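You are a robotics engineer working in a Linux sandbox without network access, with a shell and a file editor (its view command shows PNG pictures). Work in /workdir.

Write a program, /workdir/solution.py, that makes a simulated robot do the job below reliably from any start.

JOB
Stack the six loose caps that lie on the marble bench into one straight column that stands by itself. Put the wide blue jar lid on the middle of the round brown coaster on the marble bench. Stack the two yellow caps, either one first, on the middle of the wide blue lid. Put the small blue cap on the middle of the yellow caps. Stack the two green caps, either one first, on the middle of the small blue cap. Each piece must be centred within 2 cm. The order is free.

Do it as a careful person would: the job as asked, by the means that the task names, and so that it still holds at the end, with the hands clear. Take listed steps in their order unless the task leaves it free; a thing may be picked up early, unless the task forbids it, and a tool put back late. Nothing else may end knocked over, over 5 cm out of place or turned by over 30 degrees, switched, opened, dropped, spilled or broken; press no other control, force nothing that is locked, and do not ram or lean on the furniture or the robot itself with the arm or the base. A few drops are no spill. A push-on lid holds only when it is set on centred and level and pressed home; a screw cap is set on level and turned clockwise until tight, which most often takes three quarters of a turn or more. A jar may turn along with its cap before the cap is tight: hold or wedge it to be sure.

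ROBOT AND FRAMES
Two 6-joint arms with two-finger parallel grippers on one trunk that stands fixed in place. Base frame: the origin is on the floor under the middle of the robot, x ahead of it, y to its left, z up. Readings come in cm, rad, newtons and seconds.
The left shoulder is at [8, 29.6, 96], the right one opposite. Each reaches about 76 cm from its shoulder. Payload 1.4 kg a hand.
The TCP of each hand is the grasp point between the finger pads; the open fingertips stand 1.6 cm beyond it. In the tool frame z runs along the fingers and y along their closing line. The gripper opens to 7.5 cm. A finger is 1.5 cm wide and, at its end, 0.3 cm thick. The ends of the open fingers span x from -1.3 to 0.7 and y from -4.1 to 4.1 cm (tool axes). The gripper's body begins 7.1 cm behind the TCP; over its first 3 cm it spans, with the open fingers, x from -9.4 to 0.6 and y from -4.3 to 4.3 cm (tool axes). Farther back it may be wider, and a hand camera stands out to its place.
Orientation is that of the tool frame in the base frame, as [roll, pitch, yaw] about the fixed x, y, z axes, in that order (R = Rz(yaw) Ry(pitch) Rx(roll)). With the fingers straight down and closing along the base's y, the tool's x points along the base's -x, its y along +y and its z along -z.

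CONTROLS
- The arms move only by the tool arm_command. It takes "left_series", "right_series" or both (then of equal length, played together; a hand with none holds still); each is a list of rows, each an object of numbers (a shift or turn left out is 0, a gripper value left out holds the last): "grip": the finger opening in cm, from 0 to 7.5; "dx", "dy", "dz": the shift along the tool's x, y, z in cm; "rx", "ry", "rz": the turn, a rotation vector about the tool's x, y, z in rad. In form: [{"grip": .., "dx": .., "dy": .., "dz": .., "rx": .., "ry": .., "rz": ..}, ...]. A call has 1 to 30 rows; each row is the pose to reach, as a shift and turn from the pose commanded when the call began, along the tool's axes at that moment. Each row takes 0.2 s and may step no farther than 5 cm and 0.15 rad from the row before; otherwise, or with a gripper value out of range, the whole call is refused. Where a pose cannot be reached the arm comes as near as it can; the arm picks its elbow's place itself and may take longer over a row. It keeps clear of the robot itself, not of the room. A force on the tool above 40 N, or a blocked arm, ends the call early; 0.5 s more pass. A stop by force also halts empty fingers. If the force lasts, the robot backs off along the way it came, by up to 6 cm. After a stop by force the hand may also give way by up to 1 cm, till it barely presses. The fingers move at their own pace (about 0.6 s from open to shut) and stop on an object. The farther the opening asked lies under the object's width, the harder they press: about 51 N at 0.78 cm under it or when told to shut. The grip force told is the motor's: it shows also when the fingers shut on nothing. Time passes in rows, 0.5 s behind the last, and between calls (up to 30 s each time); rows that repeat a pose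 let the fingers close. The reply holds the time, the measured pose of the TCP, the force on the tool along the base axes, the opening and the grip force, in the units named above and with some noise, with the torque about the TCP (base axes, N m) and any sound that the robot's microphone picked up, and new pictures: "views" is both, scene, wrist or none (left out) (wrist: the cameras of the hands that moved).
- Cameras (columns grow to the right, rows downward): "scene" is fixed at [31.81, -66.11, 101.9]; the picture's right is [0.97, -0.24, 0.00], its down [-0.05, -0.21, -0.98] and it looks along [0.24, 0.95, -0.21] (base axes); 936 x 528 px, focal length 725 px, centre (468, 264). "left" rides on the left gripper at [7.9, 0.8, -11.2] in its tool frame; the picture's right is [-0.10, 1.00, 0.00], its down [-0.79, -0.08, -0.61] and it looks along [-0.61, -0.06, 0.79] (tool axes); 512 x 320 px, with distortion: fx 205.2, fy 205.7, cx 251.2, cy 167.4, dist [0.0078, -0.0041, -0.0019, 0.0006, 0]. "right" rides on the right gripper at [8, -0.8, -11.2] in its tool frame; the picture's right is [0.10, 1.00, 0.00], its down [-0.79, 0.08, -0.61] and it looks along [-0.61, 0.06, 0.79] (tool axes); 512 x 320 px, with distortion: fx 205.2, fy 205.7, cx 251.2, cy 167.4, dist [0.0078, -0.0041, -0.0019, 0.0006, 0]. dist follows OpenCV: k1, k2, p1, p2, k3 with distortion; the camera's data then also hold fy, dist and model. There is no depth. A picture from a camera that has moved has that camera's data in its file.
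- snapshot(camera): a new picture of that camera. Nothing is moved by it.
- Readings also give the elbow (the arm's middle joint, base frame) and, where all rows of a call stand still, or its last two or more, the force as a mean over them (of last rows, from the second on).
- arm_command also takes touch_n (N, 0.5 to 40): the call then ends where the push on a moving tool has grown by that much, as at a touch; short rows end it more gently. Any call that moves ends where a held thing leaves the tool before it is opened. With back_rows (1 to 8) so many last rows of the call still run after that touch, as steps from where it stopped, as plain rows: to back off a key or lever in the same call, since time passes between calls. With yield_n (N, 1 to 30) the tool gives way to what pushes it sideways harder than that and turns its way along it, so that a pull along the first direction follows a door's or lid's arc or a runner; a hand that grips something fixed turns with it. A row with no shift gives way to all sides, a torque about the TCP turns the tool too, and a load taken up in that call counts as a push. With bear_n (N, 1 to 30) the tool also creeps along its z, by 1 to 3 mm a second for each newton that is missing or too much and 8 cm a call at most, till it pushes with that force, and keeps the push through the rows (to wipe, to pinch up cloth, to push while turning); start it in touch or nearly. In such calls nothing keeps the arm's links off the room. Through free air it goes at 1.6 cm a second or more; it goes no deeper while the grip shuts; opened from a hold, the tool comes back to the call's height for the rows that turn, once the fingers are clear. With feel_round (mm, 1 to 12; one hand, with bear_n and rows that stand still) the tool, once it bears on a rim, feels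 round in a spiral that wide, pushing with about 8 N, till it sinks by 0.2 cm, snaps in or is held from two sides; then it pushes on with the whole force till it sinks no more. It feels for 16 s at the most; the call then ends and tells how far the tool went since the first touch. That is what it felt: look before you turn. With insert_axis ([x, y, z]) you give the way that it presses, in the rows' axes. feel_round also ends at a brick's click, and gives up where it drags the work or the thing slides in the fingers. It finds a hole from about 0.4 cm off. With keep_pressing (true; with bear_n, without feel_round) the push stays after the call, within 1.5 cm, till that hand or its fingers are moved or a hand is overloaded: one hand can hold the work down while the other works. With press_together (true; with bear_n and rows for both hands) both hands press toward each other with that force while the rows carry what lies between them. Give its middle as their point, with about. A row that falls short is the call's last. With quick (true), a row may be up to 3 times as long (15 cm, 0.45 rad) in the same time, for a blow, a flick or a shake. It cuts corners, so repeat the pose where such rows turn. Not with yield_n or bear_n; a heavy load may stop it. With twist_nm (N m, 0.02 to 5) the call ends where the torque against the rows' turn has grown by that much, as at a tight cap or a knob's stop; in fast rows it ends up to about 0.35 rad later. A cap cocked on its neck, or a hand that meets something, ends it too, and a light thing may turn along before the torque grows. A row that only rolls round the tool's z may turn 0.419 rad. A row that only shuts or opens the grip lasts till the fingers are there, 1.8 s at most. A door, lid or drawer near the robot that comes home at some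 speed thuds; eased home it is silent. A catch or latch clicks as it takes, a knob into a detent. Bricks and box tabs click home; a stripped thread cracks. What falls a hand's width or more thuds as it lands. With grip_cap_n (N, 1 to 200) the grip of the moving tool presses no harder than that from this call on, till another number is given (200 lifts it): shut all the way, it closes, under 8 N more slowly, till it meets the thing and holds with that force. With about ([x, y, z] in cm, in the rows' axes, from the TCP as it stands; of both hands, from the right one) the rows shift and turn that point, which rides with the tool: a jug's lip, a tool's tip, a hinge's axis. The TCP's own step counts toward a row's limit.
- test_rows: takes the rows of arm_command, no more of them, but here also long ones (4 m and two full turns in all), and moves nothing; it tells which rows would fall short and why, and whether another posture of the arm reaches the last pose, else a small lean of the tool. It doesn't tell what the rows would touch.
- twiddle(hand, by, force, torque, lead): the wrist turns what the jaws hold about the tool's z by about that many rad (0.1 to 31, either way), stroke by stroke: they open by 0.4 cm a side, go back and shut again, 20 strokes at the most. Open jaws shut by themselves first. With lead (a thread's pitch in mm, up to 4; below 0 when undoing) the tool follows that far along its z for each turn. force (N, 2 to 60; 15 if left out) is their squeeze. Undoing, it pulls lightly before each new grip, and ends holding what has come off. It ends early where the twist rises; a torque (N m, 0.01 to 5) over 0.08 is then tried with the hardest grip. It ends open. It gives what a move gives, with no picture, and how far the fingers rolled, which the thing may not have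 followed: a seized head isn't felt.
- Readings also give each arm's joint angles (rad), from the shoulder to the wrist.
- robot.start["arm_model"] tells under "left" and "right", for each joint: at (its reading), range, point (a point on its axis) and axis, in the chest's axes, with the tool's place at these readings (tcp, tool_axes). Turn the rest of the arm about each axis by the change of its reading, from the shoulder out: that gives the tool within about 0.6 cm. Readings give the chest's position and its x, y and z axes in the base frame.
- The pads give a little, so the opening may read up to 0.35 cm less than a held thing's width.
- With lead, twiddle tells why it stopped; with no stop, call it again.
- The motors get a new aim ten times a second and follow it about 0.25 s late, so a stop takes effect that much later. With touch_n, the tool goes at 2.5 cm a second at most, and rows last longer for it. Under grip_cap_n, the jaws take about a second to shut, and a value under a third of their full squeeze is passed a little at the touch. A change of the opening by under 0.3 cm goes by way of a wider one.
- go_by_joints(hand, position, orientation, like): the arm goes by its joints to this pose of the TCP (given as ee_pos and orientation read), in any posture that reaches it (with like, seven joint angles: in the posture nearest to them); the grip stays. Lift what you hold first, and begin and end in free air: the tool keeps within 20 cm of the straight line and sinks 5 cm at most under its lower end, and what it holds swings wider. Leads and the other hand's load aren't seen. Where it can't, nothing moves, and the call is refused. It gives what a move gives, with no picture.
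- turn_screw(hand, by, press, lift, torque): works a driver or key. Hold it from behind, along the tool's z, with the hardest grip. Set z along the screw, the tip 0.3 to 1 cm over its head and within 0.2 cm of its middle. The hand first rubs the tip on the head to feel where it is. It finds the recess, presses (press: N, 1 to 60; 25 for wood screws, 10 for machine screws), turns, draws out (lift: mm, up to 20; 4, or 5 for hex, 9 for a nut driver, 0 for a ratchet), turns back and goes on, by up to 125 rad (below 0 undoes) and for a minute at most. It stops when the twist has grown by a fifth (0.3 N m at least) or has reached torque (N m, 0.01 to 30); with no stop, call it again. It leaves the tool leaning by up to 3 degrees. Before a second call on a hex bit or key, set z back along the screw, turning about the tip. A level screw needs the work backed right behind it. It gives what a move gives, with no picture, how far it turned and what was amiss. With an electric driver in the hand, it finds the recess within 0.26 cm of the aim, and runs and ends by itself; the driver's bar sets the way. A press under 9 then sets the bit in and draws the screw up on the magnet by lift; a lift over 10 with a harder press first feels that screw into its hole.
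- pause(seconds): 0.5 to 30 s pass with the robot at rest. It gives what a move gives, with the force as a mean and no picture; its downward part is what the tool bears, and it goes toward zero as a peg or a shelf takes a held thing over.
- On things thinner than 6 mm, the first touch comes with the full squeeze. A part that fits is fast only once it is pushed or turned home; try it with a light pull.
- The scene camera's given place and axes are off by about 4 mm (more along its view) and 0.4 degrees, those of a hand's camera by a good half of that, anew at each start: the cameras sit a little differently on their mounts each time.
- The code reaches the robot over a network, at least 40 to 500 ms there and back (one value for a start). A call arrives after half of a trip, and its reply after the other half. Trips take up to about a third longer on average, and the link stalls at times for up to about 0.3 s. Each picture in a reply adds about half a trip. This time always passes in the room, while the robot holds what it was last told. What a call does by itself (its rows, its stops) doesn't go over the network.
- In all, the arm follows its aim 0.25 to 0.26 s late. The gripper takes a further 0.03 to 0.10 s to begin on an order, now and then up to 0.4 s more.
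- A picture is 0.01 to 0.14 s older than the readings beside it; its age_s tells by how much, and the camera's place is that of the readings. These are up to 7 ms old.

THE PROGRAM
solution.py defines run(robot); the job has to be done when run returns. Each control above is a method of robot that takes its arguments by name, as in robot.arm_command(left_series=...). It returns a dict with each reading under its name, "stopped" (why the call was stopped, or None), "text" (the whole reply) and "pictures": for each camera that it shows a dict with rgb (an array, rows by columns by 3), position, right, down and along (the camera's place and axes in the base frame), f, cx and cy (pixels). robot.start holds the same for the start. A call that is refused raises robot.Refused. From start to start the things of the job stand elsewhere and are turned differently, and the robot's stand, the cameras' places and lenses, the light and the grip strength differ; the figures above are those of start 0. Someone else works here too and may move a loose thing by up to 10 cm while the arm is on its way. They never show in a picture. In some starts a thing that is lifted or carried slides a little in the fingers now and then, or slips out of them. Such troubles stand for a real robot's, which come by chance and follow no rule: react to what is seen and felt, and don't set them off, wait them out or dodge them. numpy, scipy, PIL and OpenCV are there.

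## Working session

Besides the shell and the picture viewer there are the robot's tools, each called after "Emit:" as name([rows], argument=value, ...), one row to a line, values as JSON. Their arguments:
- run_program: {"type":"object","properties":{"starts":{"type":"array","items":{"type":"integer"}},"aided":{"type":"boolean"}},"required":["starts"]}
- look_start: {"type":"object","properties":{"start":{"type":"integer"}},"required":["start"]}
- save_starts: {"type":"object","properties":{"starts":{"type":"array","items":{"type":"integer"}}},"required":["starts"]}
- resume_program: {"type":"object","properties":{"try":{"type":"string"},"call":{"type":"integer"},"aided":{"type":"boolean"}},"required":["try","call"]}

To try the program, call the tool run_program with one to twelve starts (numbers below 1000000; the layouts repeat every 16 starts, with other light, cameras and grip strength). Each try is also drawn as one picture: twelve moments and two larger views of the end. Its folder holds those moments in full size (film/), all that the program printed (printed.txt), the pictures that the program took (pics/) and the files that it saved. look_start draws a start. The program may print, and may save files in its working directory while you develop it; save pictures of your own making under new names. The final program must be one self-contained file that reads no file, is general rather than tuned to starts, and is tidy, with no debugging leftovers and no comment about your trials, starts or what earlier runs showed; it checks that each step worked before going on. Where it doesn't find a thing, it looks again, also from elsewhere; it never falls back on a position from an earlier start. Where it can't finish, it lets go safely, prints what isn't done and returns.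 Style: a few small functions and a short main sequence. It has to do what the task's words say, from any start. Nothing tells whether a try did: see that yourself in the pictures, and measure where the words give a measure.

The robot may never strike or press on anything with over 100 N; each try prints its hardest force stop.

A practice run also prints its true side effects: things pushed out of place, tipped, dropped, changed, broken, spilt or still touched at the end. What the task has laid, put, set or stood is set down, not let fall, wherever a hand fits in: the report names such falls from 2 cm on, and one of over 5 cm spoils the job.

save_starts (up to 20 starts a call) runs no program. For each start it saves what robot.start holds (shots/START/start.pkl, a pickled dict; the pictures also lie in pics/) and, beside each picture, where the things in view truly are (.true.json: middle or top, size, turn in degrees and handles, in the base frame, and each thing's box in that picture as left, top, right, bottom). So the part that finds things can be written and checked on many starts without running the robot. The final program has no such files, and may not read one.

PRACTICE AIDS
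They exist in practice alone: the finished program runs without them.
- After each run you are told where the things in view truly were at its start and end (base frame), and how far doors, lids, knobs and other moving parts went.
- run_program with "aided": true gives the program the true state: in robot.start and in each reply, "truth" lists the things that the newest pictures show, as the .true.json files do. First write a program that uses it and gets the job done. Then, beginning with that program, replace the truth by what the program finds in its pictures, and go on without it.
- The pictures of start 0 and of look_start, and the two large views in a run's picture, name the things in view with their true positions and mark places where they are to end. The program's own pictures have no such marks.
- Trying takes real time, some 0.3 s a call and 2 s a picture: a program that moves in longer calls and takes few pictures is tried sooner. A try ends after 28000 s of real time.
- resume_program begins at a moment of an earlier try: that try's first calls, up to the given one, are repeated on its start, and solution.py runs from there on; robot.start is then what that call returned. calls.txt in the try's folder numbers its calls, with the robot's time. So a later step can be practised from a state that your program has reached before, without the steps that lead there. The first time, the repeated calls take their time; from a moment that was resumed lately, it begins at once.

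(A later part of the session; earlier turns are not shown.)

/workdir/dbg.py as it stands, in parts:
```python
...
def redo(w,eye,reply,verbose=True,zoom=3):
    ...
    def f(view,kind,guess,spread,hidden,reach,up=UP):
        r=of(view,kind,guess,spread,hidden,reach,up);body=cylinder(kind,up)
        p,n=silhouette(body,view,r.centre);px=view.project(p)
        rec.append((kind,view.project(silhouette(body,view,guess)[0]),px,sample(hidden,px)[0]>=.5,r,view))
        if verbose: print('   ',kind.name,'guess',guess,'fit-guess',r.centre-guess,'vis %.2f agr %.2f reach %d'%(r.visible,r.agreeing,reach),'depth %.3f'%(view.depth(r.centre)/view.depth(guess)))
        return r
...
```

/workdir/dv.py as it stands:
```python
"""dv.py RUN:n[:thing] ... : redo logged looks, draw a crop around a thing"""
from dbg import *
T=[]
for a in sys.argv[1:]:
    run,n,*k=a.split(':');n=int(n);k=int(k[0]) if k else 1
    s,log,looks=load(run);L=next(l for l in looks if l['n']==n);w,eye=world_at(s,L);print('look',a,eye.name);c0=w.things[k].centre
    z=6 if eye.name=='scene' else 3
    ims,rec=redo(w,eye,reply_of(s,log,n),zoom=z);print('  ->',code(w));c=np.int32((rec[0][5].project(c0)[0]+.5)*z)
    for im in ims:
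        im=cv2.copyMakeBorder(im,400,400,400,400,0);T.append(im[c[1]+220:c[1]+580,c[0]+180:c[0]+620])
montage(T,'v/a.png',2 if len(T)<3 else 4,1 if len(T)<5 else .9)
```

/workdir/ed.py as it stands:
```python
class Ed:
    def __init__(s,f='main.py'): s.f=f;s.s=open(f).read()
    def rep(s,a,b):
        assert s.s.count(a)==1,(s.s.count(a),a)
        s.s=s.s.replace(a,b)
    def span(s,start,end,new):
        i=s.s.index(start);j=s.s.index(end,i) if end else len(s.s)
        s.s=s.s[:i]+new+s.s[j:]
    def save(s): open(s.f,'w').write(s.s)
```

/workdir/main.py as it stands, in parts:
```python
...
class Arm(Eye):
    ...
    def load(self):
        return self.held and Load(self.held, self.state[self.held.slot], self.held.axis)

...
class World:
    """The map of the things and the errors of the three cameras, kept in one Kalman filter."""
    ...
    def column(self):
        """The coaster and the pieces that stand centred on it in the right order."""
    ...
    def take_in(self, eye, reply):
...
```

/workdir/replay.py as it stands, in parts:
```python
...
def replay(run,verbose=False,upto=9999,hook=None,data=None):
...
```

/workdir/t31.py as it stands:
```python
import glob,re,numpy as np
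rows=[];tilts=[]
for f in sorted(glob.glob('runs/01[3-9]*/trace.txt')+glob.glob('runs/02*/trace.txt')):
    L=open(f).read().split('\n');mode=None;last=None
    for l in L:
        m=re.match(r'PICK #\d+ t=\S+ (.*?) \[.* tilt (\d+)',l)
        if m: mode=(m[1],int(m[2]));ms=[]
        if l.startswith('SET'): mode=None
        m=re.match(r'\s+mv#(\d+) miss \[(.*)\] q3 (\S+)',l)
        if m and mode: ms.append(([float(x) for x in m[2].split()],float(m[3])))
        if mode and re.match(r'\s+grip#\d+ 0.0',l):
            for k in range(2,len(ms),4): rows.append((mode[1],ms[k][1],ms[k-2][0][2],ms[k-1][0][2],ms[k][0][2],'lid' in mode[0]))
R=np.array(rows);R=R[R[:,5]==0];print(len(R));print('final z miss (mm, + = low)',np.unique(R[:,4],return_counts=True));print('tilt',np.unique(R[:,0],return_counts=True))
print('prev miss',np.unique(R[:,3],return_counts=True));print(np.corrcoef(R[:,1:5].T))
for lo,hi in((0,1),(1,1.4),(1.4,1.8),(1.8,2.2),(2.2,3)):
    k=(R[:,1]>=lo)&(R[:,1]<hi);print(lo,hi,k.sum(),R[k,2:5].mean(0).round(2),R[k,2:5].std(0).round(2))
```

Emit:
run_program(starts=[3000,3001,3002,3003,3004,3005,3006,3007,3008,3009,3010,3011])

```text
start 3000: the program ran to its end; ended at 219 s after 235 calls; force stops 0; side effects: none; picture: runs/023_start3000/film.png
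truly, at the start (base frame, cm): lid middle [43.0, 15.0, 73.3], turned -90.0 degrees; coaster middle [52.8, -3.3, 72.3], turned 15.0 degrees; lid middle [55.0, 15.0, 72.6], turned -90.0 degrees; lid middle [40.0, 4.0, 72.6], turned -90.0 degrees; lid middle [55.0, -15.0, 72.6], turned -90.0 degrees; lid middle [40.0, -7.0, 72.5], turned -90.0 degrees; lid middle [45.0, -15.0, 72.5], turned -90.0 degrees
truly, at the end (base frame, cm): lid middle [53.1, -3.2, 73.9], turned -106.0 degrees; coaster middle [52.8, -3.3, 72.3], turned 15.0 degrees; lid middle [53.4, -3.3, 77.1], turned -108.0 degrees; lid middle [53.1, -3.2, 75.8], turned -105.0 degrees; lid middle [53.3, -3.3, 78.4], turned -75.0 degrees; lid middle [53.4, -3.2, 79.6], turned -95.0 degrees; lid middle [53.4, -3.2, 80.7], turned -81.0 degrees
truly, parts that move: top chest drawer slides from 0 (shut) to 343 (open) mm: 0 at the start, 0 to 0 on the way, 0 at the end
The six caps stand in one column on the coaster.

start 3001: the program ran to its end; ended at 203 s after 229 calls; force stops 0; side effects: none; picture: runs/023_start3001/film.png
truly, at the start (base frame, cm): lid middle [43.0, 15.0, 73.3], turned -90.0 degrees; coaster middle [60.5, -0.1, 72.3], turned 168.0 degrees; lid middle [55.0, 15.0, 72.6], turned -90.0 degrees; lid middle [40.0, 4.0, 72.6], turned -90.0 degrees; lid middle [55.0, -15.0, 72.6], turned -90.0 degrees; lid middle [40.0, -7.0, 72.5], turned -90.0 degrees; lid middle [45.0, -15.0, 72.5], turned -90.0 degrees
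truly, at the end (base frame, cm): lid middle [60.5, 0.1, 73.9], turned -111.0 degrees; coaster middle [60.5, -0.1, 72.3], turned 168.0 degrees; lid middle [60.5, 0.2, 75.8], turned -104.0 degrees; lid middle [60.5, 0.0, 77.1], turned -80.0 degrees; lid middle [60.5, 0.2, 78.4], turned -78.0 degrees; lid middle [60.5, 0.2, 80.7], turned -71.0 degrees; lid middle [60.5, 0.1, 79.6], turned -70.0 degrees
truly, parts that move: left low cupboard door turns from 0 (shut) to 108 (open) degrees: 0 at the start, 0 to 0 on the way, 0 at the end
The six caps stand in one column on the coaster.

start 3002: the program ran to its end; ended at 260 s after 207 calls; force stops 0; side effects: none; picture: runs/023_start3002/film.png
truly, at the start (base frame, cm): lid middle [48.0, 10.0, 73.3], turned -90.0 degrees; coaster middle [60.9, -5.4, 72.3], turned 80.0 degrees; lid middle [60.0, 10.0, 72.6], turned -90.0 degrees; lid middle [45.0, -1.0, 72.6], turned -90.0 degrees; lid middle [60.0, -20.0, 72.6], turned -90.0 degrees; lid middle [45.0, -12.0, 72.5], turned -90.0 degrees; lid middle [50.0, -20.0, 72.5], turned -90.0 degrees
truly, at the end (base frame, cm): lid middle [60.9, -5.4, 73.9], turned -109.0 degrees; coaster middle [60.9, -5.4, 72.3], turned 80.0 degrees; lid middle [60.9, -5.5, 75.8], turned -103.0 degrees; lid middle [60.9, -5.5, 77.1], turned -105.0 degrees; lid middle [60.8, -5.5, 78.4], turned -77.0 degrees; lid middle [60.8, -5.5, 79.6], turned -91.0 degrees; lid middle [60.7, -5.5, 80.7], turned -78.0 degrees
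truly, parts that move: top chest drawer slides from 0 (shut) to 343 (open) mm: 0 at the start, 0 to 0 on the way, 0 at the end
The six caps stand in one column on the coaster.

start 3003: the program ran to its end; ended at 190 s after 218 calls; force stops 0; side effects: none; picture: runs/023_start3003/film.png
truly, at the start (base frame, cm): lid middle [43.0, 10.0, 73.3], turned -90.0 degrees; coaster middle [53.1, -3.4, 72.3], turned 125.0 degrees; lid middle [55.0, 10.0, 72.6], turned -90.0 degrees; lid middle [40.0, -1.0, 72.6], turned -90.0 degrees; lid middle [55.0, -20.0, 72.6], turned -90.0 degrees; lid middle [40.0, -12.0, 72.5], turned -90.0 degrees; lid middle [45.0, -20.0, 72.5], turned -90.0 degrees
truly, at the end (base frame, cm): lid middle [52.9, -3.3, 73.9], turned -108.0 degrees; coaster middle [53.1, -3.4, 72.3], turned 125.0 degrees; lid middle [53.0, -3.5, 77.1], turned -103.0 degrees; lid middle [52.8, -3.3, 75.8], turned -101.0 degrees; lid middle [52.9, -3.3, 78.4], turned -72.0 degrees; lid middle [52.9, -3.4, 79.6], turned -89.0 degrees; lid middle [52.8, -3.3, 80.7], turned -75.0 degrees
truly, parts that move: top chest drawer slides from 0 (shut) to 343 (open) mm: 0 at the start, 0 to 0 on the way, 0 at the end
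The six caps stand in one column on the coaster.

start 3004: the program ran to its end; ended at 187 s after 207 calls; force stops 0; side effects: none; picture: runs/023_start3004/film.png
truly, at the start (base frame, cm): lid middle [48.0, 20.0, 73.3], turned -90.0 degrees; coaster middle [70.4, 4.7, 72.3], turned -34.0 degrees; lid middle [60.0, 20.0, 72.6], turned -90.0 degrees; lid middle [45.0, 9.0, 72.6], turned -90.0 degrees; lid middle [60.0, -10.0, 72.6], turned -90.0 degrees; lid middle [45.0, -2.0, 72.5], turned -90.0 degrees; lid middle [50.0, -10.0, 72.5], turned -90.0 degrees
truly, at the end (base frame, cm): lid middle [70.2, 4.7, 73.9], turned -98.0 degrees; coaster middle [70.4, 4.7, 72.3], turned -34.0 degrees; lid middle [70.0, 4.8, 75.8], turned -101.0 degrees; lid middle [70.0, 4.9, 77.1], turned -83.0 degrees; lid middle [70.0, 4.9, 78.4], turned -74.0 degrees; lid middle [70.0, 5.0, 80.7], turned -72.0 degrees; lid middle [70.1, 4.8, 79.6], turned -68.0 degrees
truly, parts that move: top chest drawer slides from 0 (shut) to 343 (open) mm: 0 at the start, 0 to 0 on the way, 0 at the end; middle chest drawer slides from 0 (shut) to 343 (open) mm: 0 at the start, 0 to 0 on the way, 0 at the end; left low cupboard door turns from 0 (shut) to 108 (open) degrees: 0 at the start, 0 to 0 on the way, 0 at the end
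The six caps stand in one column on the coaster.

start 3005: the program ran to its end; ended at 241 s after 225 calls; force stops 0; side effects: none; picture: runs/023_start3005/film.png
truly, at the start (base frame, cm): lid middle [48.0, 20.0, 73.3], turned -90.0 degrees; coaster middle [60.6, 0.3, 72.3], turned -173.0 degrees; lid middle [60.0, 20.0, 72.6], turned -90.0 degrees; lid middle [45.0, 9.0, 72.6], turned -90.0 degrees; lid middle [60.0, -10.0, 72.6], turned -90.0 degrees; lid middle [45.0, -2.0, 72.5], turned -90.0 degrees; lid middle [50.0, -10.0, 72.5], turned -90.0 degrees
truly, at the end (base frame, cm): lid middle [60.8, 0.1, 73.9], turned -105.0 degrees; coaster middle [60.6, 0.3, 72.3], turned -173.0 degrees; lid middle [60.8, -0.1, 77.1], turned -109.0 degrees; lid middle [60.8, 0.2, 75.8], turned -90.0 degrees; lid middle [60.6, 0.0, 78.4], turned -82.0 degrees; lid middle [61.0, 0.0, 80.7], turned -79.0 degrees; lid middle [61.1, -0.2, 79.6], turned -77.0 degrees
truly, parts that move: top chest drawer slides from 0 (shut) to 343 (open) mm: 0 at the start, 0 to 0 on the way, 0 at the end; middle chest drawer slides from 0 (shut) to 343 (open) mm: 0 at the start, 0 to 0 on the way, 0 at the end; left low cupboard door turns from 0 (shut) to 108 (open) degrees: 0 at the start, 0 to 0 on the way, 0 at the end
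The six caps stand in one column on the coaster.

start 3006: the program ran to its end; ended at 254 s after 241 calls; force stops 0; side effects: none; picture: runs/023_start3006/film.png
truly, at the start (base frame, cm): lid middle [53.0, 10.0, 73.3], turned -90.0 degrees; coaster middle [72.2, -8.4, 72.3], turned 18.0 degrees; lid middle [65.0, 10.0, 72.6], turned -90.0 degrees; lid middle [50.0, -1.0, 72.6], turned -90.0 degrees; lid middle [65.0, -20.0, 72.6], turned -90.0 degrees; lid middle [50.0, -12.0, 72.5], turned -90.0 degrees; lid middle [55.0, -20.0, 72.5], turned -90.0 degrees
truly, at the end (base frame, cm): lid middle [72.3, -8.4, 73.9], turned -112.0 degrees; coaster middle [72.2, -8.4, 72.3], turned 18.0 degrees; lid middle [72.3, -8.5, 75.8], turned -107.0 degrees; lid middle [72.3, -8.5, 77.1], turned -105.0 degrees; lid middle [72.2, -8.5, 78.4], turned -81.0 degrees; lid middle [72.1, -8.5, 80.7], turned -94.0 degrees; lid middle [72.3, -8.6, 79.6], turned -83.0 degrees
truly, parts that move: top chest drawer slides from 0 (shut) to 343 (open) mm: 0 at the start, 0 to 0 on the way, 0 at the end; middle chest drawer slides from 0 (shut) to 343 (open) mm: 0 at the start, 0 to 0 on the way, 0 at the end; left low cupboard door turns from 0 (shut) to 108 (open) degrees: 0 at the start, 0 to 0 on the way, 0 at the end
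The six caps stand in one column on the coaster.

start 3007: the program ran to its end; ended at 291 s after 324 calls; force stops 0; side effects: none; picture: runs/023_start3007/film.png
truly, at the start (base frame, cm): lid middle [43.0, 15.0, 73.3], turned -90.0 degrees; coaster middle [53.8, -2.0, 72.3], turned 103.0 degrees; lid middle [55.0, 15.0, 72.6], turned -90.0 degrees; lid middle [40.0, 4.0, 72.6], turned -90.0 degrees; lid middle [55.0, -15.0, 72.6], turned -90.0 degrees; lid middle [40.0, -7.0, 72.5], turned -90.0 degrees; lid middle [45.0, -15.0, 72.5], turned -90.0 degrees
truly, at the end (base frame, cm): lid middle [53.9, -2.2, 73.9], turned -101.0 degrees; coaster middle [53.8, -2.0, 72.3], turned 103.0 degrees; lid middle [54.0, -2.3, 77.1], turned -107.0 degrees; lid middle [54.1, -2.2, 75.8], turned -105.0 degrees; lid middle [54.3, -2.2, 78.4], turned -77.0 degrees; lid middle [54.1, -2.2, 79.6], turned -94.0 degrees; lid middle [53.7, -2.5, 80.7], turned -81.0 degrees
truly, parts that move: top chest drawer slides from 0 (shut) to 343 (open) mm: 0 at the start, 0 to 0 on the way, 0 at the end; middle chest drawer slides from 0 (shut) to 343 (open) mm: 0 at the start, 0 to 0 on the way, 0 at the end
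the green cap is not where it was; looking again
the right hand does not line up; looking again
The six caps stand in one column on the coaster.

start 3008: the program ran to its end; ended at 236 s after 242 calls; force stops 0; side effects: none; picture: runs/023_start3008/film.png
truly, at the start (base frame, cm): lid middle [53.0, 20.0, 73.3], turned -90.0 degrees; coaster middle [73.2, 6.7, 72.3], turned 91.0 degrees; lid middle [65.0, 20.0, 72.6], turned -90.0 degrees; lid middle [50.0, 9.0, 72.6], turned -90.0 degrees; lid middle [65.0, -10.0, 72.6], turned -90.0 degrees; lid middle [50.0, -2.0, 72.5], turned -90.0 degrees; lid middle [55.0, -10.0, 72.5], turned -90.0 degrees
truly, at the end (base frame, cm): lid middle [72.6, 7.1, 73.9], turned -97.0 degrees; coaster middle [73.2, 6.7, 72.3], turned 91.0 degrees; lid middle [72.7, 7.1, 75.8], turned -99.0 degrees; lid middle [72.8, 7.2, 77.1], turned -84.0 degrees; lid middle [72.8, 7.1, 78.4], turned -71.0 degrees; lid middle [72.8, 7.2, 80.7], turned -73.0 degrees; lid middle [72.9, 7.3, 79.6], turned -69.0 degrees
truly, parts that move: top chest drawer slides from 0 (shut) to 343 (open) mm: 0 at the start, 0 to 0 on the way, 0 at the end; middle chest drawer slides from 0 (shut) to 343 (open) mm: 0 at the start, 0 to 0 on the way, 0 at the end; left low cupboard door turns from 0 (shut) to 108 (open) degrees: 0 at the start, 0 to 0 on the way, 0 at the end
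The six caps stand in one column on the coaster.

start 3009: the program ran to its end; ended at 219 s after 242 calls; force stops 0; side effects: none; picture: runs/023_start3009/film.png
truly, at the start (base frame, cm): lid middle [53.0, 20.0, 73.3], turned -90.0 degrees; coaster middle [69.7, 7.5, 72.3], turned 129.0 degrees; lid middle [65.0, 20.0, 72.6], turned -90.0 degrees; lid middle [50.0, 9.0, 72.6], turned -90.0 degrees; lid middle [65.0, -10.0, 72.6], turned -90.0 degrees; lid middle [50.0, -2.0, 72.5], turned -90.0 degrees; lid middle [55.0, -10.0, 72.5], turned -90.0 degrees
truly, at the end (base frame, cm): lid middle [69.7, 7.5, 73.9], turned -98.0 degrees; coaster middle [69.7, 7.5, 72.3], turned 129.0 degrees; lid middle [69.7, 7.4, 75.8], turned -100.0 degrees; lid middle [69.6, 7.5, 77.1], turned -84.0 degrees; lid middle [69.8, 7.4, 78.4], turned -72.0 degrees; lid middle [69.6, 7.6, 79.6], turned -73.0 degrees; lid middle [69.7, 7.5, 80.7], turned -70.0 degrees
truly, parts that move: top chest drawer slides from 0 (shut) to 343 (open) mm: 0 at the start, 0 to 0 on the way, 0 at the end; middle chest drawer slides from 0 (shut) to 343 (open) mm: 0 at the start, 0 to 0 on the way, 0 at the end; left low cupboard door turns from 0 (shut) to 108 (open) degrees: 0 at the start, 0 to 0 on the way, 0 at the end
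The six caps stand in one column on the coaster.

start 3010: the program ran to its end; ended at 182 s after 214 calls; force stops 0; side effects: none; picture: runs/023_start3010/film.png
truly, at the start (base frame, cm): lid middle [48.0, 20.0, 73.3], turned -90.0 degrees; coaster middle [65.7, 4.3, 72.3], turned 162.0 degrees; lid middle [60.0, 20.0, 72.6], turned -90.0 degrees; lid middle [45.0, 9.0, 72.6], turned -90.0 degrees; lid middle [60.0, -10.0, 72.6], turned -90.0 degrees; lid middle [45.0, -2.0, 72.5], turned -90.0 degrees; lid middle [50.0, -10.0, 72.5], turned -90.0 degrees
truly, at the end (base frame, cm): lid middle [66.0, 4.3, 73.9], turned -100.0 degrees; coaster middle [65.7, 4.3, 72.3], turned 162.0 degrees; lid middle [66.0, 4.3, 75.8], turned -103.0 degrees; lid middle [66.1, 4.5, 77.1], turned -84.0 degrees; lid middle [66.0, 4.5, 78.4], turned -76.0 degrees; lid middle [66.2, 4.6, 80.7], turned -73.0 degrees; lid middle [66.1, 4.5, 79.6], turned -72.0 degrees
truly, parts that move: top chest drawer slides from 0 (shut) to 343 (open) mm: 0 at the start, 0 to 0 on the way, 0 at the end; middle chest drawer slides from 0 (shut) to 343 (open) mm: 0 at the start, 0 to 0 on the way, 0 at the end; left low cupboard door turns from 0 (shut) to 108 (open) degrees: 0 at the start, 0 to 0 on the way, 0 at the end
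The six caps stand in one column on the coaster.

start 3011: the program ran to its end; ended at 239 s after 208 calls; force stops 0; side effects: none; picture: runs/023_start3011/film.png
truly, at the start (base frame, cm): lid middle [48.0, 15.0, 73.3], turned -90.0 degrees; coaster middle [60.4, -2.9, 72.3], turned -153.0 degrees; lid middle [60.0, 15.0, 72.6], turned -90.0 degrees; lid middle [45.0, 4.0, 72.6], turned -90.0 degrees; lid middle [60.0, -15.0, 72.6], turned -90.0 degrees; lid middle [45.0, -7.0, 72.5], turned -90.0 degrees; lid middle [50.0, -15.0, 72.5], turned -90.0 degrees
truly, at the end (base frame, cm): lid middle [60.3, -3.0, 73.9], turned -109.0 degrees; coaster middle [60.4, -2.9, 72.3], turned -153.0 degrees; lid middle [60.4, -3.1, 77.1], turned -106.0 degrees; lid middle [60.3, -3.0, 75.8], turned -105.0 degrees; lid middle [60.3, -3.1, 78.4], turned -79.0 degrees; lid middle [60.5, -3.1, 79.6], turned -95.0 degrees; lid middle [60.3, -3.0, 80.7], turned -82.0 degrees
truly, parts that move: top chest drawer slides from 0 (shut) to 343 (open) mm: 0 at the start, 0 to 0 on the way, 0 at the end
The six caps stand in one column on the coaster.
```

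```bash
cd /workdir && n=$(grep -n MISHAP runs/023_start3007/trace.txt | head -1 | cut -d: -f1); sed -n "$((n-32)),\$p" runs/023_start3007/trace.txt | cut -c1-200 | head -150; sed -i "s#glob.glob('runs/01\[3-9\]\*/trace.txt')+glob.glob('runs/02\*/trace.txt')#sum([glob.glob(f'runs/{a}*/trace.txt') for a in __import__('sys').argv[1:]],[])#" t31.py; python t31.py 023
```

```text
    grip#153 5.5 -> 5.47
  look#156 scene CLY.BGG    
  look#157 right CLY.B.. [51.75 -3.56 84.75]   
MAP 5 C[53.85 -1.82 72.3 ] L[53.95 -2.01 73.86] Y[54.11 -2.01 75.86] Y[54.04 -2.12 77.14] B[54.29 -2.04 78.44] G[40.04 -6.86 72.57] G[ 45.14 -14.78  72.54]
PICK #157 t=165.8 green cap [40.04 -6.86 72.57] right tilt 25 swing 0
    grip#159 5.0 -> 5.16
  look#160 scene CLY.BGg    
  look#161 right CLY..GG [37.94 -8.67 77.35]   
    mv#162 miss [-2. -1.  1.] q3 2.06
  look#163 right CL...GG [38.84 -7.65 75.94]   
    mv#164 miss [-2. -0.  1.] q3 2.03
  look#165 right CL...GG [39.36 -7.19 74.76]   
    mv#166 miss [1. 1. 1.] q3 2.01
  look#167 right C....GG [39.59 -7.06 73.83]   
    grip#168 0.0 -> 2.64
  look#170 right CL...^G [39.8  -6.81 75.91] load [ 0.48 -0.    1.23] pitch 26  
  look#171 scene CLY.B^G  load [0.48 0.   1.24] pitch 26  
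SET #171 [54.07 -2.02 79.65] tilt 26 swing 0
  look#173 scene CLY.B^G  load [0.51 0.01 1.24] pitch 26  
  look#174 right CLY.B^. [51.65 -2.74 84.73] load [ 0.45 -0.01  1.26] pitch 26  
    mv#175 miss [1. 0. 0.] q3 1.08
  look#176 right CLY..^. [52.7  -2.67 83.24] load [ 0.45 -0.01  1.25] pitch 26  
  look#177 scene CLY.BvG  load [ 0.45 -0.01  1.24] pitch 26  
    mv#178 miss [0. 1. 0.] q3 1.04
  look#179 right CLY..^. [53.5  -2.29 82.12] load [ 0.46 -0.01  1.24] pitch 26  
  look#180 scene CLY.Bv.  load [ 0.46 -0.01  1.24] pitch 26  
    mv#181 miss [ 1. -2. -2.] q3 1.00
  look#182 right CLY..^. [53.86 -2.06 81.35] load [ 0.46 -0.01  1.23] pitch 26  
  look#183 scene CLY.B^.  load [ 0.46 -0.01  1.24] pitch 26  
    grip#184 5.0 -> 5.04
  look#187 scene CLY.BG!    
  look#188 right CLY..G! [51.37 -3.77 85.97]   
MISHAP 188 the green cap is not where it was
RECOVER 188
    grip#189 5.4 -> 5.44
  look#192 right CLY..G! [50.03 -4.66 88.  ]   
  look#193 scene CLY.BGG    
MAP 6 C[53.69 -1.74 72.3 ] L[53.81 -1.92 73.86] Y[53.96 -1.94 75.86] Y[53.89 -2.06 77.14] B[54.14 -1.97 78.45] G[54.01 -2.01 79.66] G[ 44.91 -14.62  72.53]
PICK #193 t=196.1 green cap [ 44.91 -14.62  72.53] right tilt 25 swing 0
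    grip#195 5.0 -> 5.04
  look#196 scene CLY.BGG    
  look#197 right C.....G [ 42.61 -15.78  77.46]   
    mv#198 miss [-0.  1. -1.] q3 2.02
  look#199 right C.....G [ 43.51 -15.39  76.11]   
    mv#200 miss [-1.  2. -1.] q3 1.99
  look#201 right C.....G [ 44.27 -15.1   74.98]   
    mv#202 miss [-1.  0. -1.] q3 1.97
  look#203 right C.....G [ 44.62 -14.75  73.94]   
    grip#204 0.0 -> 2.66
  look#206 right CL....^ [ 44.85 -14.7   76.09] load [ 0.5  -0.    1.39] pitch 25  
  look#207 scene CLY.BGv  load [ 0.5  -0.    1.39] pitch 25  
SET #207 [53.98 -1.99 80.76] tilt 25 swing -0
  look#209 scene CLY.BGv  load [ 0.5  -0.    1.39] pitch 25  
  look#210 right CLY..G^ [52.   -3.34 86.07] load [ 0.49 -0.01  1.39] pitch 25  
    mv#211 miss [-1.  1. -1.] q3 1.03
  look#212 right CLY..G^ [52.91 -2.75 84.59] load [ 0.49 -0.01  1.39] pitch 25  
  look#213 scene CLY.BGv  load [ 0.49 -0.01  1.39] pitch 25  
    mv#214 miss [0. 2. 1.] q3 1.00
  look#215 right CLY..G^ [53.37 -2.49 83.28] load [ 0.49 -0.01  1.39] pitch 25  
  look#216 scene CLY.BG^  load [ 0.51 -0.01  1.36] pitch 25  
    mv#217 miss [2. 1. 0.] q3 0.96
  look#218 right CLY..G^ [53.68 -2.19 82.39] load [ 0.52 -0.01  1.35] pitch 25  
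  look#219 scene CLY.BG^  load [ 0.93 -0.01  2.24] pitch 25  
    mv#220 miss [-0.  1.  1.] q3 0.92
    mv#221 miss [1. 2. 4.] q3 1.01
  look#222 right CLY..G^ [52.65 -2.8  85.05] load [ 0.51 -0.01  1.38] pitch 25  
  look#223 scene CLY.BG^  load [ 0.51 -0.01  1.37] pitch 25  
    mv#224 miss [2. 1. 2.] q3 0.99
  look#225 right CLY..G^ [53.19 -2.45 83.13] load [ 0.52 -0.01  1.36] pitch 25  
  look#226 scene CLY.BG^  load [ 0.52 -0.01  1.34] pitch 25  
    mv#227 miss [-0. -0.  0.] q3 0.94
  look#228 right CLY..G^ [53.96 -2.03 82.46] load [ 0.52 -0.01  1.34] pitch 25  
  look#229 scene CLY.BG^  load [ 0.92 -0.02  2.21] pitch 25  
    mv#230 miss [-0.  3.  1.] q3 0.91
    mv#231 miss [-0.  1.  3.] q3 1.00
  look#232 right CLY..G^ [52.79 -2.76 85.19] load [ 0.51 -0.02  1.37] pitch 25  
  look#233 scene CLY.BGv  load [ 0.51 -0.02  1.38] pitch 25  
    mv#234 miss [1. 0. 1.] q3 0.98
  look#235 right CLY..G^ [53.43 -2.35 83.34] load [ 0.51 -0.01  1.38] pitch 25  
  look#236 scene CLY.BG^  load [ 0.52 -0.01  1.35] pitch 25  
    mv#237 miss [ 0.  1. -1.] q3 0.95
  look#238 right CLY..G^ [53.89 -2.09 82.54] load [ 0.53 -0.01  1.34] pitch 25  
  look#239 scene CLY.BG^  load [ 0.93 -0.01  2.22] pitch 25  
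    mv#240 miss [-1.  0. -1.] q3 0.92
    mv#241 miss [4. 2. 4.] q3 1.03
  look#242 right CLY..G^ [52.39 -2.87 85.02] load [ 0.52 -0.01  1.37] pitch 25  
  look#243 scene CLY.BG^  load [ 0.52 -0.01  1.36] pitch 25  
    mv#244 miss [2. 2. 2.] q3 1.00
  look#245 right CLY..G^ [53.28 -2.35 83.17] load [ 0.52 -0.02  1.35] pitch 25  
  look#246 scene CLY.BGv  load [ 0.52 -0.02  1.35] pitch 25  
    mv#247 miss [-0. -0. -0.] q3 0.96
  look#248 right CLY..G^ [53.84 -2.02 82.4 ] load [ 0.52 -0.01  1.36] pitch 25  
  look#249 scene CLY.BG^  load [ 0.88 -0.01  2.15] pitch 25  
    mv#250 miss [0. 0. 3.] q3 0.94
    mv#251 miss [2. 1. 4.] q3 1.03
  look#252 right CLY..G^ [52.58 -2.75 84.95] load [ 0.5  -0.01  1.39] pitch 25  
  look#253 scene CLY.BG^  load [ 0.51 -0.01  1.36] pitch 25  
    mv#254 miss [0. 2. 2.] q3 0.99
  look#255 right CLY..G^ [53.35 -2.28 83.15] load [ 0.5  -0.03  1.37] pitch 25  
  look#256 scene CLY.BGv  load [ 0.5  -0.03  1.37] pitch 25  
    mv#257 miss [-1. -2. -1.] q3 0.97
  look#258 right CLY..G^ [54.   -1.94 82.54] load [ 0.5  -0.02  1.37] pitch 25  
  look#259 scene CLY.BG^  load [ 0.87 -0.02  2.18] pitch 25  
    mv#260 miss [-0.  2.  4.] q3 0.96
    mv#261 miss [ 2. -1.  4.] q3 1.02
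  look#262 right CLY..G^ [52.6  -2.67 84.94] load [ 0.49 -0.02  1.41] pitch 25  
  look#263 scene CLY.BG^  load [ 0.5  -0.02  1.38] pitch 25  
    mv#264 miss [-1.  1.  1.] q3 1.00
  look#265 right CLY..G^ [53.46 -2.31 83.26] load [ 0.49 -0.03  1.38] pitch 25  
  look#266 scene CLY.BGv  load [ 0.49 -0.03  1.38] pitch 25  
    mv#267 miss [-1. -1. -2.] q3 0.98
  look#268 right CLY..G^ [54.   -1.98 82.63] load [ 0.49 -0.02  1.39] pitch 25  
  look#269 scene CLY.BG^  load [ 0.86 -0.02  2.18] pitch 25  
    mv#270 miss [3. 2. 5.] q3 0.98
MISHAP 270 the right hand does not line up
RECOVER 270
  look#273 right CLY..G^ [52.27 -3.01 84.95] load [ 0.49 -0.02  1.42] pitch 25  
  look#274 scene CLY.BGv  load [ 0.49 -0.02  1.42] pitch 25  
MAP 6 C[53.67 -1.73 72.3 ] L[53.79 -1.9  73.85] Y[53.94 -1.91 75.86] Y[53.87 -2.04 77.14] B[54.12 -1.95 78.45] G[54.   -1.98 79.68]
SET #274 [53.98 -1.97 80.78] tilt 25 swing 0
  look#276 scene CLY.BGv  load [ 0.49 -0.02  1.42] pitch 25  
  look#277 right CLY..G^ [51.88 -3.25 85.51] load [ 0.49 -0.01  1.41] pitch 25  
    mv#278 miss [ 1. -1.  1.] q3 1.05
  look#279 right CLY..G^ [52.81 -2.67 84.55] load [ 0.48 -0.01  1.41] pitch 25  
  look#280 scene CLY.BG^  load [ 0.51 -0.02  1.36] pitch 25  
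    mv#281 miss [-0.  0.  1.] q3 1.00
  look#282 right CLY..G^ [53.46 -2.31 83.3 ] load [ 0.51 -0.01  1.36] pitch 25  
  look#283 scene CLY.BGv  load [ 0.51 -0.01  1.36] pitch 25  
    mv#284 miss [3. 1. 2.] q3 0.98
  look#285 right CLY..G^ [53.65 -2.12 82.27] load [ 0.51 -0.01  1.36] pitch 25  
  look#286 scene CLY.BG^  load [ 0.87 -0.01  2.17] pitch 25  
    mv#287 miss [1. 2. 4.] q3 0.95
    mv#288 miss [2. 3. 4.] q3 1.03
  look#289 right CLY..G^ [52.57 -2.82 85.01] load [ 0.75 -0.01  1.98] pitch 25  
  look#290 scene CLY.BGv  load [ 0.78 -0.01  2.05] pitch 25  
    mv#291 miss [ 0.  0. -0.] q3 0.99
  look#292 right CLY..G^ [53.37 -2.31 84.1 ] load [ 0.48 -0.01  1.43] pitch 25  
  look#293 scene CLY.BG^  load [ 0.49 -0.01  1.37] pitch 25  
    mv#294 miss [1. 1. 1.] q3 0.96
  look#295 right CLY..G^ [53.84 -2.04 82.4 ] load [ 0.5  -0.01  1.36] pitch 25  
  look#296 scene CLY.BG^  load [ 0.9  -0.01  2.23] pitch 25  
    mv#297 miss [-0.  2.  4.] q3 0.94
    mv#298 miss [3. 1. 4.] q3 1.02
  look#299 right CLY..G^ [52.54 -2.77 85.02] load [ 0.5  -0.01  1.4 ] pitch 25  
  look#300 scene CLY.BGv  load [ 0.5  -0.01  1.4 ] pitch 25  
    mv#301 miss [-4.  0. -3.] q3 1.00
  look#302 right CLY..G^ [53.63 -2.07 83.69] load [ 0.49 -0.01  1.4 ] pitch 25  
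  look#303 scene CLY.BGv  load [ 0.49 -0.01  1.4 ] pitch 25  
    mv#304 miss [ 1. -1. -2.] q3 0.98
  look#305 right CLY..G^ [53.74 -1.98 82.57] load [ 0.49 -0.01  1.4 ] pitch 25  
67
final z miss (mm, + = low) (array([-2., -1., -0.,  1.,  2.]), array([ 4, 17, 28, 17,  1]))
tilt (array([22., 25., 28., 34., 37., 40., 43., 46., 49., 52.]), array([10,  3,  3,  8,  9,  5,  1,  6,  7, 15]))
prev miss (array([-3., -2., -1., -0.,  1.,  2.]), array([ 1,  6, 11, 37, 11,  1]))
[[1.         0.0326163  0.00375358 0.10952076]
 [0.0326163  1.         0.03315578 0.21838045]
 [0.00375358 0.03315578 1.         0.19719607]
 [0.10952076 0.21838045 0.19719607 1.        ]]
0 1 3 [-0.67  0.    0.67] [0.94 0.82 0.47]
1 1.4 12 [ 0.25 -0.17 -0.58] [1.36 1.07 0.95]
1.4 1.8 24 [ 0.38 -0.29 -0.04] [1.44 1.02 0.89]
1.8 2.2 23 [ 0.09 -0.17 -0.13] [0.97 0.82 0.8 ]
2.2 3 5 [0.2 0.  0.6] [0.75 0.   0.49]
```

View /workdir/runs/023_start3007/film.png

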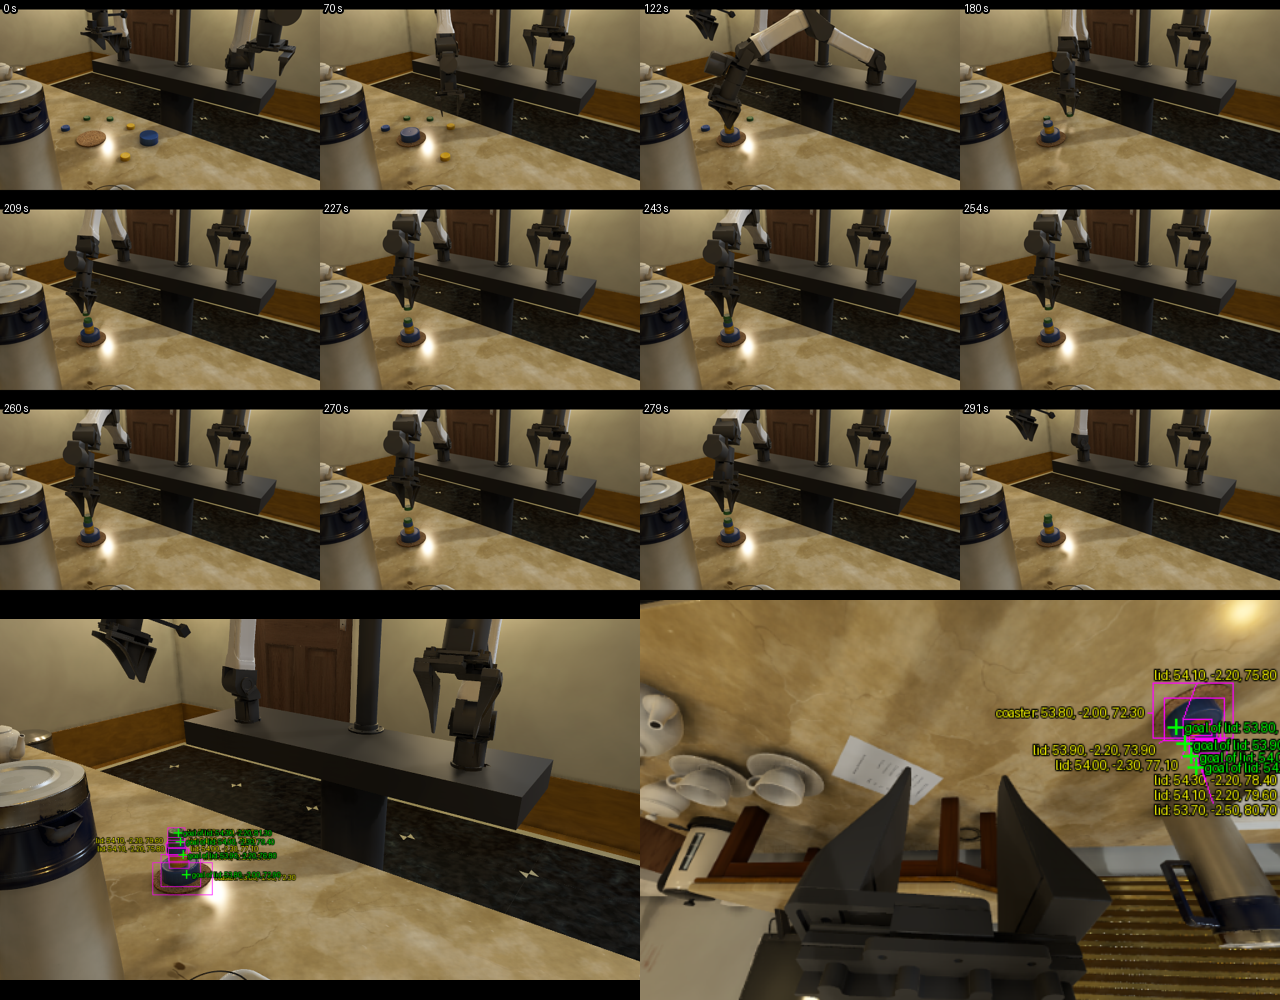

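```bash
cd /workdir && python dv.py 023_start3007:213:6 023_start3007:216:6 023_start3007:219:6 023_start3007:187:6 2>&1 | grep -v "yellow\|coaster\|lid\|blue"; sed -n '/look#305/,$p' runs/023_start3007/trace.txt | cut -c1-200
```

```text
look 023_start3007:213:6 scene
    green cap guess [54.01 -1.99 79.67] fit-guess [-0.07 -0.09 -0.05] vis 1.00 agr 0.58 reach 0 depth 1.001
    green cap guess [53.04 -2.68 83.12] fit-guess [-0.2  -0.23 -0.04] vis 1.00 agr 0.50 reach 0 depth 1.003
    green cap guess [53.04 -2.68 83.12] fit-guess [-0.21 -0.25 -0.05] vis 1.00 agr 0.52 reach 8 depth 1.004
  -> XXX.XXv
look 023_start3007:216:6 scene
    green cap guess [54.   -1.99 79.67] fit-guess [0.05 0.06 0.06] vis 0.73 agr 0.83 reach 0 depth 0.999
    green cap guess [53.5  -2.42 81.81] fit-guess [-0.26 -0.31 -0.11] vis 1.00 agr 0.52 reach 0 depth 1.005
  -> XXX.XX^
look 023_start3007:219:6 scene
    green cap guess [54.   -1.99 79.67] fit-guess [0.21 0.28 0.2 ] vis 0.52 agr 0.91 reach 0 depth 0.995
    green cap guess [53.76 -2.14 80.95] fit-guess [ 0.67  0.82 -0.55] vis 0.38 agr 0.88 reach 0 depth 0.991
    green cap guess [53.76 -2.14 80.95] fit-guess [ 0.58  0.78 -0.59] vis 0.41 agr 0.85 reach 6 depth 0.993
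  -> XXX.XX^
look 023_start3007:187:6 scene
    green cap guess [53.98 -2.01 79.65] fit-guess [ 0.03 -0.01  0.02] vis 0.56 agr 0.89 reach 1 depth 1.000
    green cap guess [ 44.94 -14.64  72.53] fit-guess [-0.24  0.08 -0.1 ] vis 0.36 agr 0.48 reach 0 depth 1.002
    green cap guess [ 44.94 -14.64  72.53] fit-guess [-0.04 -0.08 -0.04] vis 0.38 agr 0.67 reach 5 depth 1.001
  -> XXX.XX!
  look#305 right CLY..G^ [53.74 -1.98 82.57] load [ 0.49 -0.01  1.4 ] pitch 25  
  look#306 scene CLY.BG^  load [ 0.84 -0.01  2.18] pitch 25  
    mv#307 miss [1. 1. 6.] q3 0.96
    mv#308 miss [1. 2. 4.] q3 1.04
  look#309 right CLY..G^ [52.6  -2.81 84.91] load [ 0.7  -0.    1.97] pitch 25  
  look#310 scene CLY.BGv  load [ 0.73 -0.    2.05] pitch 25  
    mv#311 miss [-1. -2.  2.] q3 1.01
  look#312 right CLY..G^ [53.47 -2.26 83.8 ] load [0.64 0.   1.95] pitch 25  
  look#313 scene CLY.BGv  load [0.64 0.01 1.95] pitch 25  
    mv#314 miss [1. 2. 1.] q3 1.00
  look#315 right CLY..G^ [53.61 -2.21 82.94] load [0.53 0.01 1.85] pitch 25  
  look#316 scene CLY.BG^  load [0.54 0.03 1.92] pitch 25  
    grip#317 5.0 -> 5.04
  look#320 scene CLY.BGg    
  look#321 right CLY..GG [50.91 -3.8  87.52]   
MAP 7 C[53.68 -1.74 72.3 ] L[53.79 -1.93 73.85] Y[53.94 -1.93 75.86] Y[53.89 -2.04 77.14] B[54.12 -1.97 78.45] G[54.02 -1.97 79.68] G[53.65 -2.23 80.77]
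  look#324 scene CLY.BGG    
END 290.9 cpu 13
```

View /workdir/v/a.png

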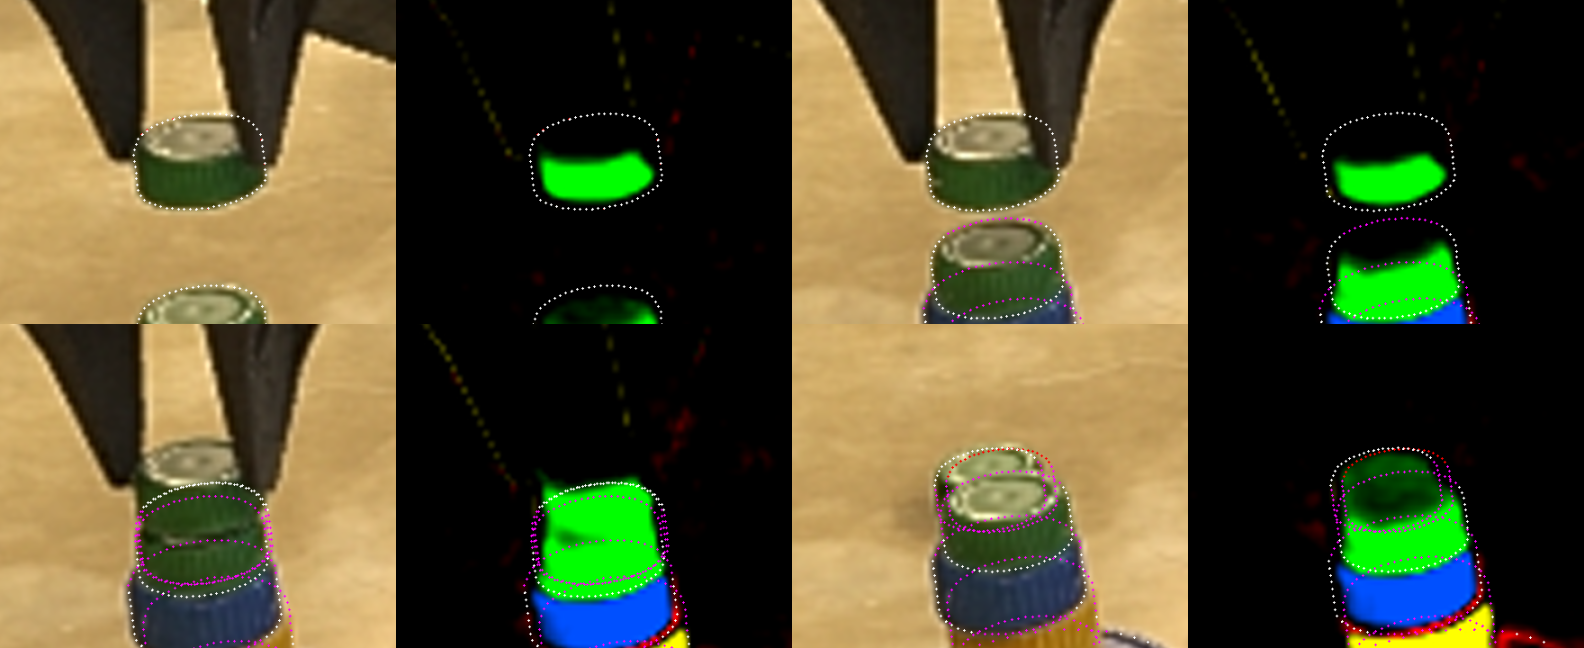

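```bash
cd /workdir && cat > t35.py <<'EOF'
"""nudged acceptances over logs"""
from replay import *
cur={}
ou=World.update
def upd(self,eye,view,thing,found,nudged=False):
    b=self.state[thing.slot].copy();r=ou(self,eye,view,thing,found,nudged)
    d=self.state[thing.slot]-b
    if r and (nudged and np.linalg.norm(d)>.12 or thing.holder and np.linalg.norm(d)>.2): cur['ev'].append((cur['n'],eye.name[0],thing.kind.name[:6],'held' if thing.holder else 'free','N' if nudged else '-',np.round(d,2),'vis %.2f agr %.2f'%(found.visible,found.agreeing),thing))
    return r
World.update=upd
for run in sorted(sum([glob.glob(f'runs/{a}*') for a in sys.argv[1:]],[])):
    data=load(run);cur['ev']=[];out=[]
    def hook(w,eye,L,reply):
        cur['n']=L['n'];k=len(cur['ev']);w.take_in(eye,reply)
        for e in cur['ev'][k:]:
            tr=''
            if reply.get('truth'):
                T=min((t for t in reply['truth'] if t['name']in('lid','coaster')),key=lambda t:np.linalg.norm(e[-1].centre-t['centre']));tr=f"est-true {e[-1].centre-T['centre']}"
            out.append(' '.join(map(str,e[:-1]))+' '+tr)
    w,odd=replay(run,hook=hook,data=data);print(run,'col',len(w.column()),flush=True)
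    for o in out: print('    ',o)
EOF
(timeout 575 python t35.py 023 021 > o_a.txt & timeout 575 python t35.py 013 014 > o_b.txt; wait); cat o_a.txt o_b.txt
```

```text
runs/021_start1034 col 7
runs/021_start1057 col 7
runs/021_start1068 col 7
runs/021_start1070 col 7
     100 r wide b free N [-0.23  0.32 -0.  ] vis 1.00 agr 0.94 
runs/021_start1079 col 7
runs/021_start2000 col 7
runs/021_start2003 col 7
runs/021_start2006 col 7
runs/021_start2013 col 7
runs/021_start52 col 7
runs/023_start3000 col 7
runs/023_start3001 col 7
runs/023_start3002 col 7
runs/023_start3003 col 7
runs/023_start3004 col 7
runs/023_start3005 col 7
runs/023_start3006 col 7
runs/023_start3007 col 7
     219 s green  held N [0.41 0.   0.89] vis 0.41 agr 0.85 
     222 r green  held N [-0.42 -0.   -0.84] vis 0.81 agr 0.96 
     229 s green  held N [ 0.4  -0.    0.87] vis 0.34 agr 0.86 
     232 r green  held N [-0.41  0.   -0.82] vis 0.84 agr 0.96 
     239 s green  held N [ 0.4  -0.    0.88] vis 0.41 agr 0.81 
     242 r green  held N [-0.41  0.   -0.82] vis 0.77 agr 0.98 
     249 s green  held N [ 0.36 -0.    0.79] vis 0.39 agr 0.96 
     252 r green  held N [-0.37  0.   -0.75] vis 0.78 agr 0.96 
     259 s green  held N [ 0.37 -0.    0.81] vis 0.38 agr 0.92 
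     262 r green  held N [-0.37  0.01 -0.76] vis 0.80 agr 0.96 
     269 s green  held N [0.37 0.   0.8 ] vis 0.42 agr 0.89 
     273 r green  held N [-0.37  0.   -0.74] vis 0.75 agr 0.98 
     286 s green  held N [ 0.36 -0.    0.81] vis 0.34 agr 0.91 
     289 r green  held - [-0.12  0.   -0.18] vis 0.78 agr 0.98 
     292 r green  held N [-0.3   0.   -0.62] vis 0.77 agr 1.00 
     296 s green  held N [0.4  0.   0.87] vis 0.34 agr 0.82 
     299 r green  held N [-0.4   0.   -0.81] vis 0.77 agr 0.98 
     306 s green  held N [0.35 0.   0.78] vis 0.41 agr 0.81 
     309 r green  held - [-0.13  0.   -0.19] vis 0.77 agr 0.94 
runs/023_start3008 col 7
runs/023_start3009 col 7
runs/023_start3010 col 7
runs/023_start3011 col 7
runs/013_start18 col 7
runs/013_start19 col 7
runs/013_start21 col 7
runs/013_start26 col 7
runs/013_start27 col 7
runs/013_start29 col 7
runs/013_start31 col 7
runs/013_start39 col 7
runs/013_start44 col 7
runs/013_start48 col 4
runs/014_start33 col 7
runs/014_start35 col 7
runs/014_start38 col 7
runs/014_start46 col 7
runs/014_start47 col 7
runs/014_start48 col 7
     182 s coaste free N [ 0.11 -0.12 -0.  ] vis 0.72 agr 0.80 est-true [-0.3   0.05  0.02]
runs/014_start55 col 7
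     43 s wide b free N [ 0.66  0.33 -0.01] vis 1.00 agr 1.00 est-true [-0.12  0.11 -0.02]
runs/014_start60 col 7
runs/014_start64 col 7
runs/014_start80 col 7
```

```bash
cd /workdir && python - <<'EOF'
from ed import Ed
e=Ed()
e.rep('''        for nudged in (False, True):
            reach =''','''        for nudged in (False, True):
            if nudged and thing.holder not in (None, eye):
                return None  # only the hand's own camera is near enough to tell a slide in the fingers
            reach =''')
e.save()
EOF
python t35.py 023_start3007; cp main.py main_v7.py; cat main.py dev.py > solution.py
```

```text
runs/023_start3007 col 7
```

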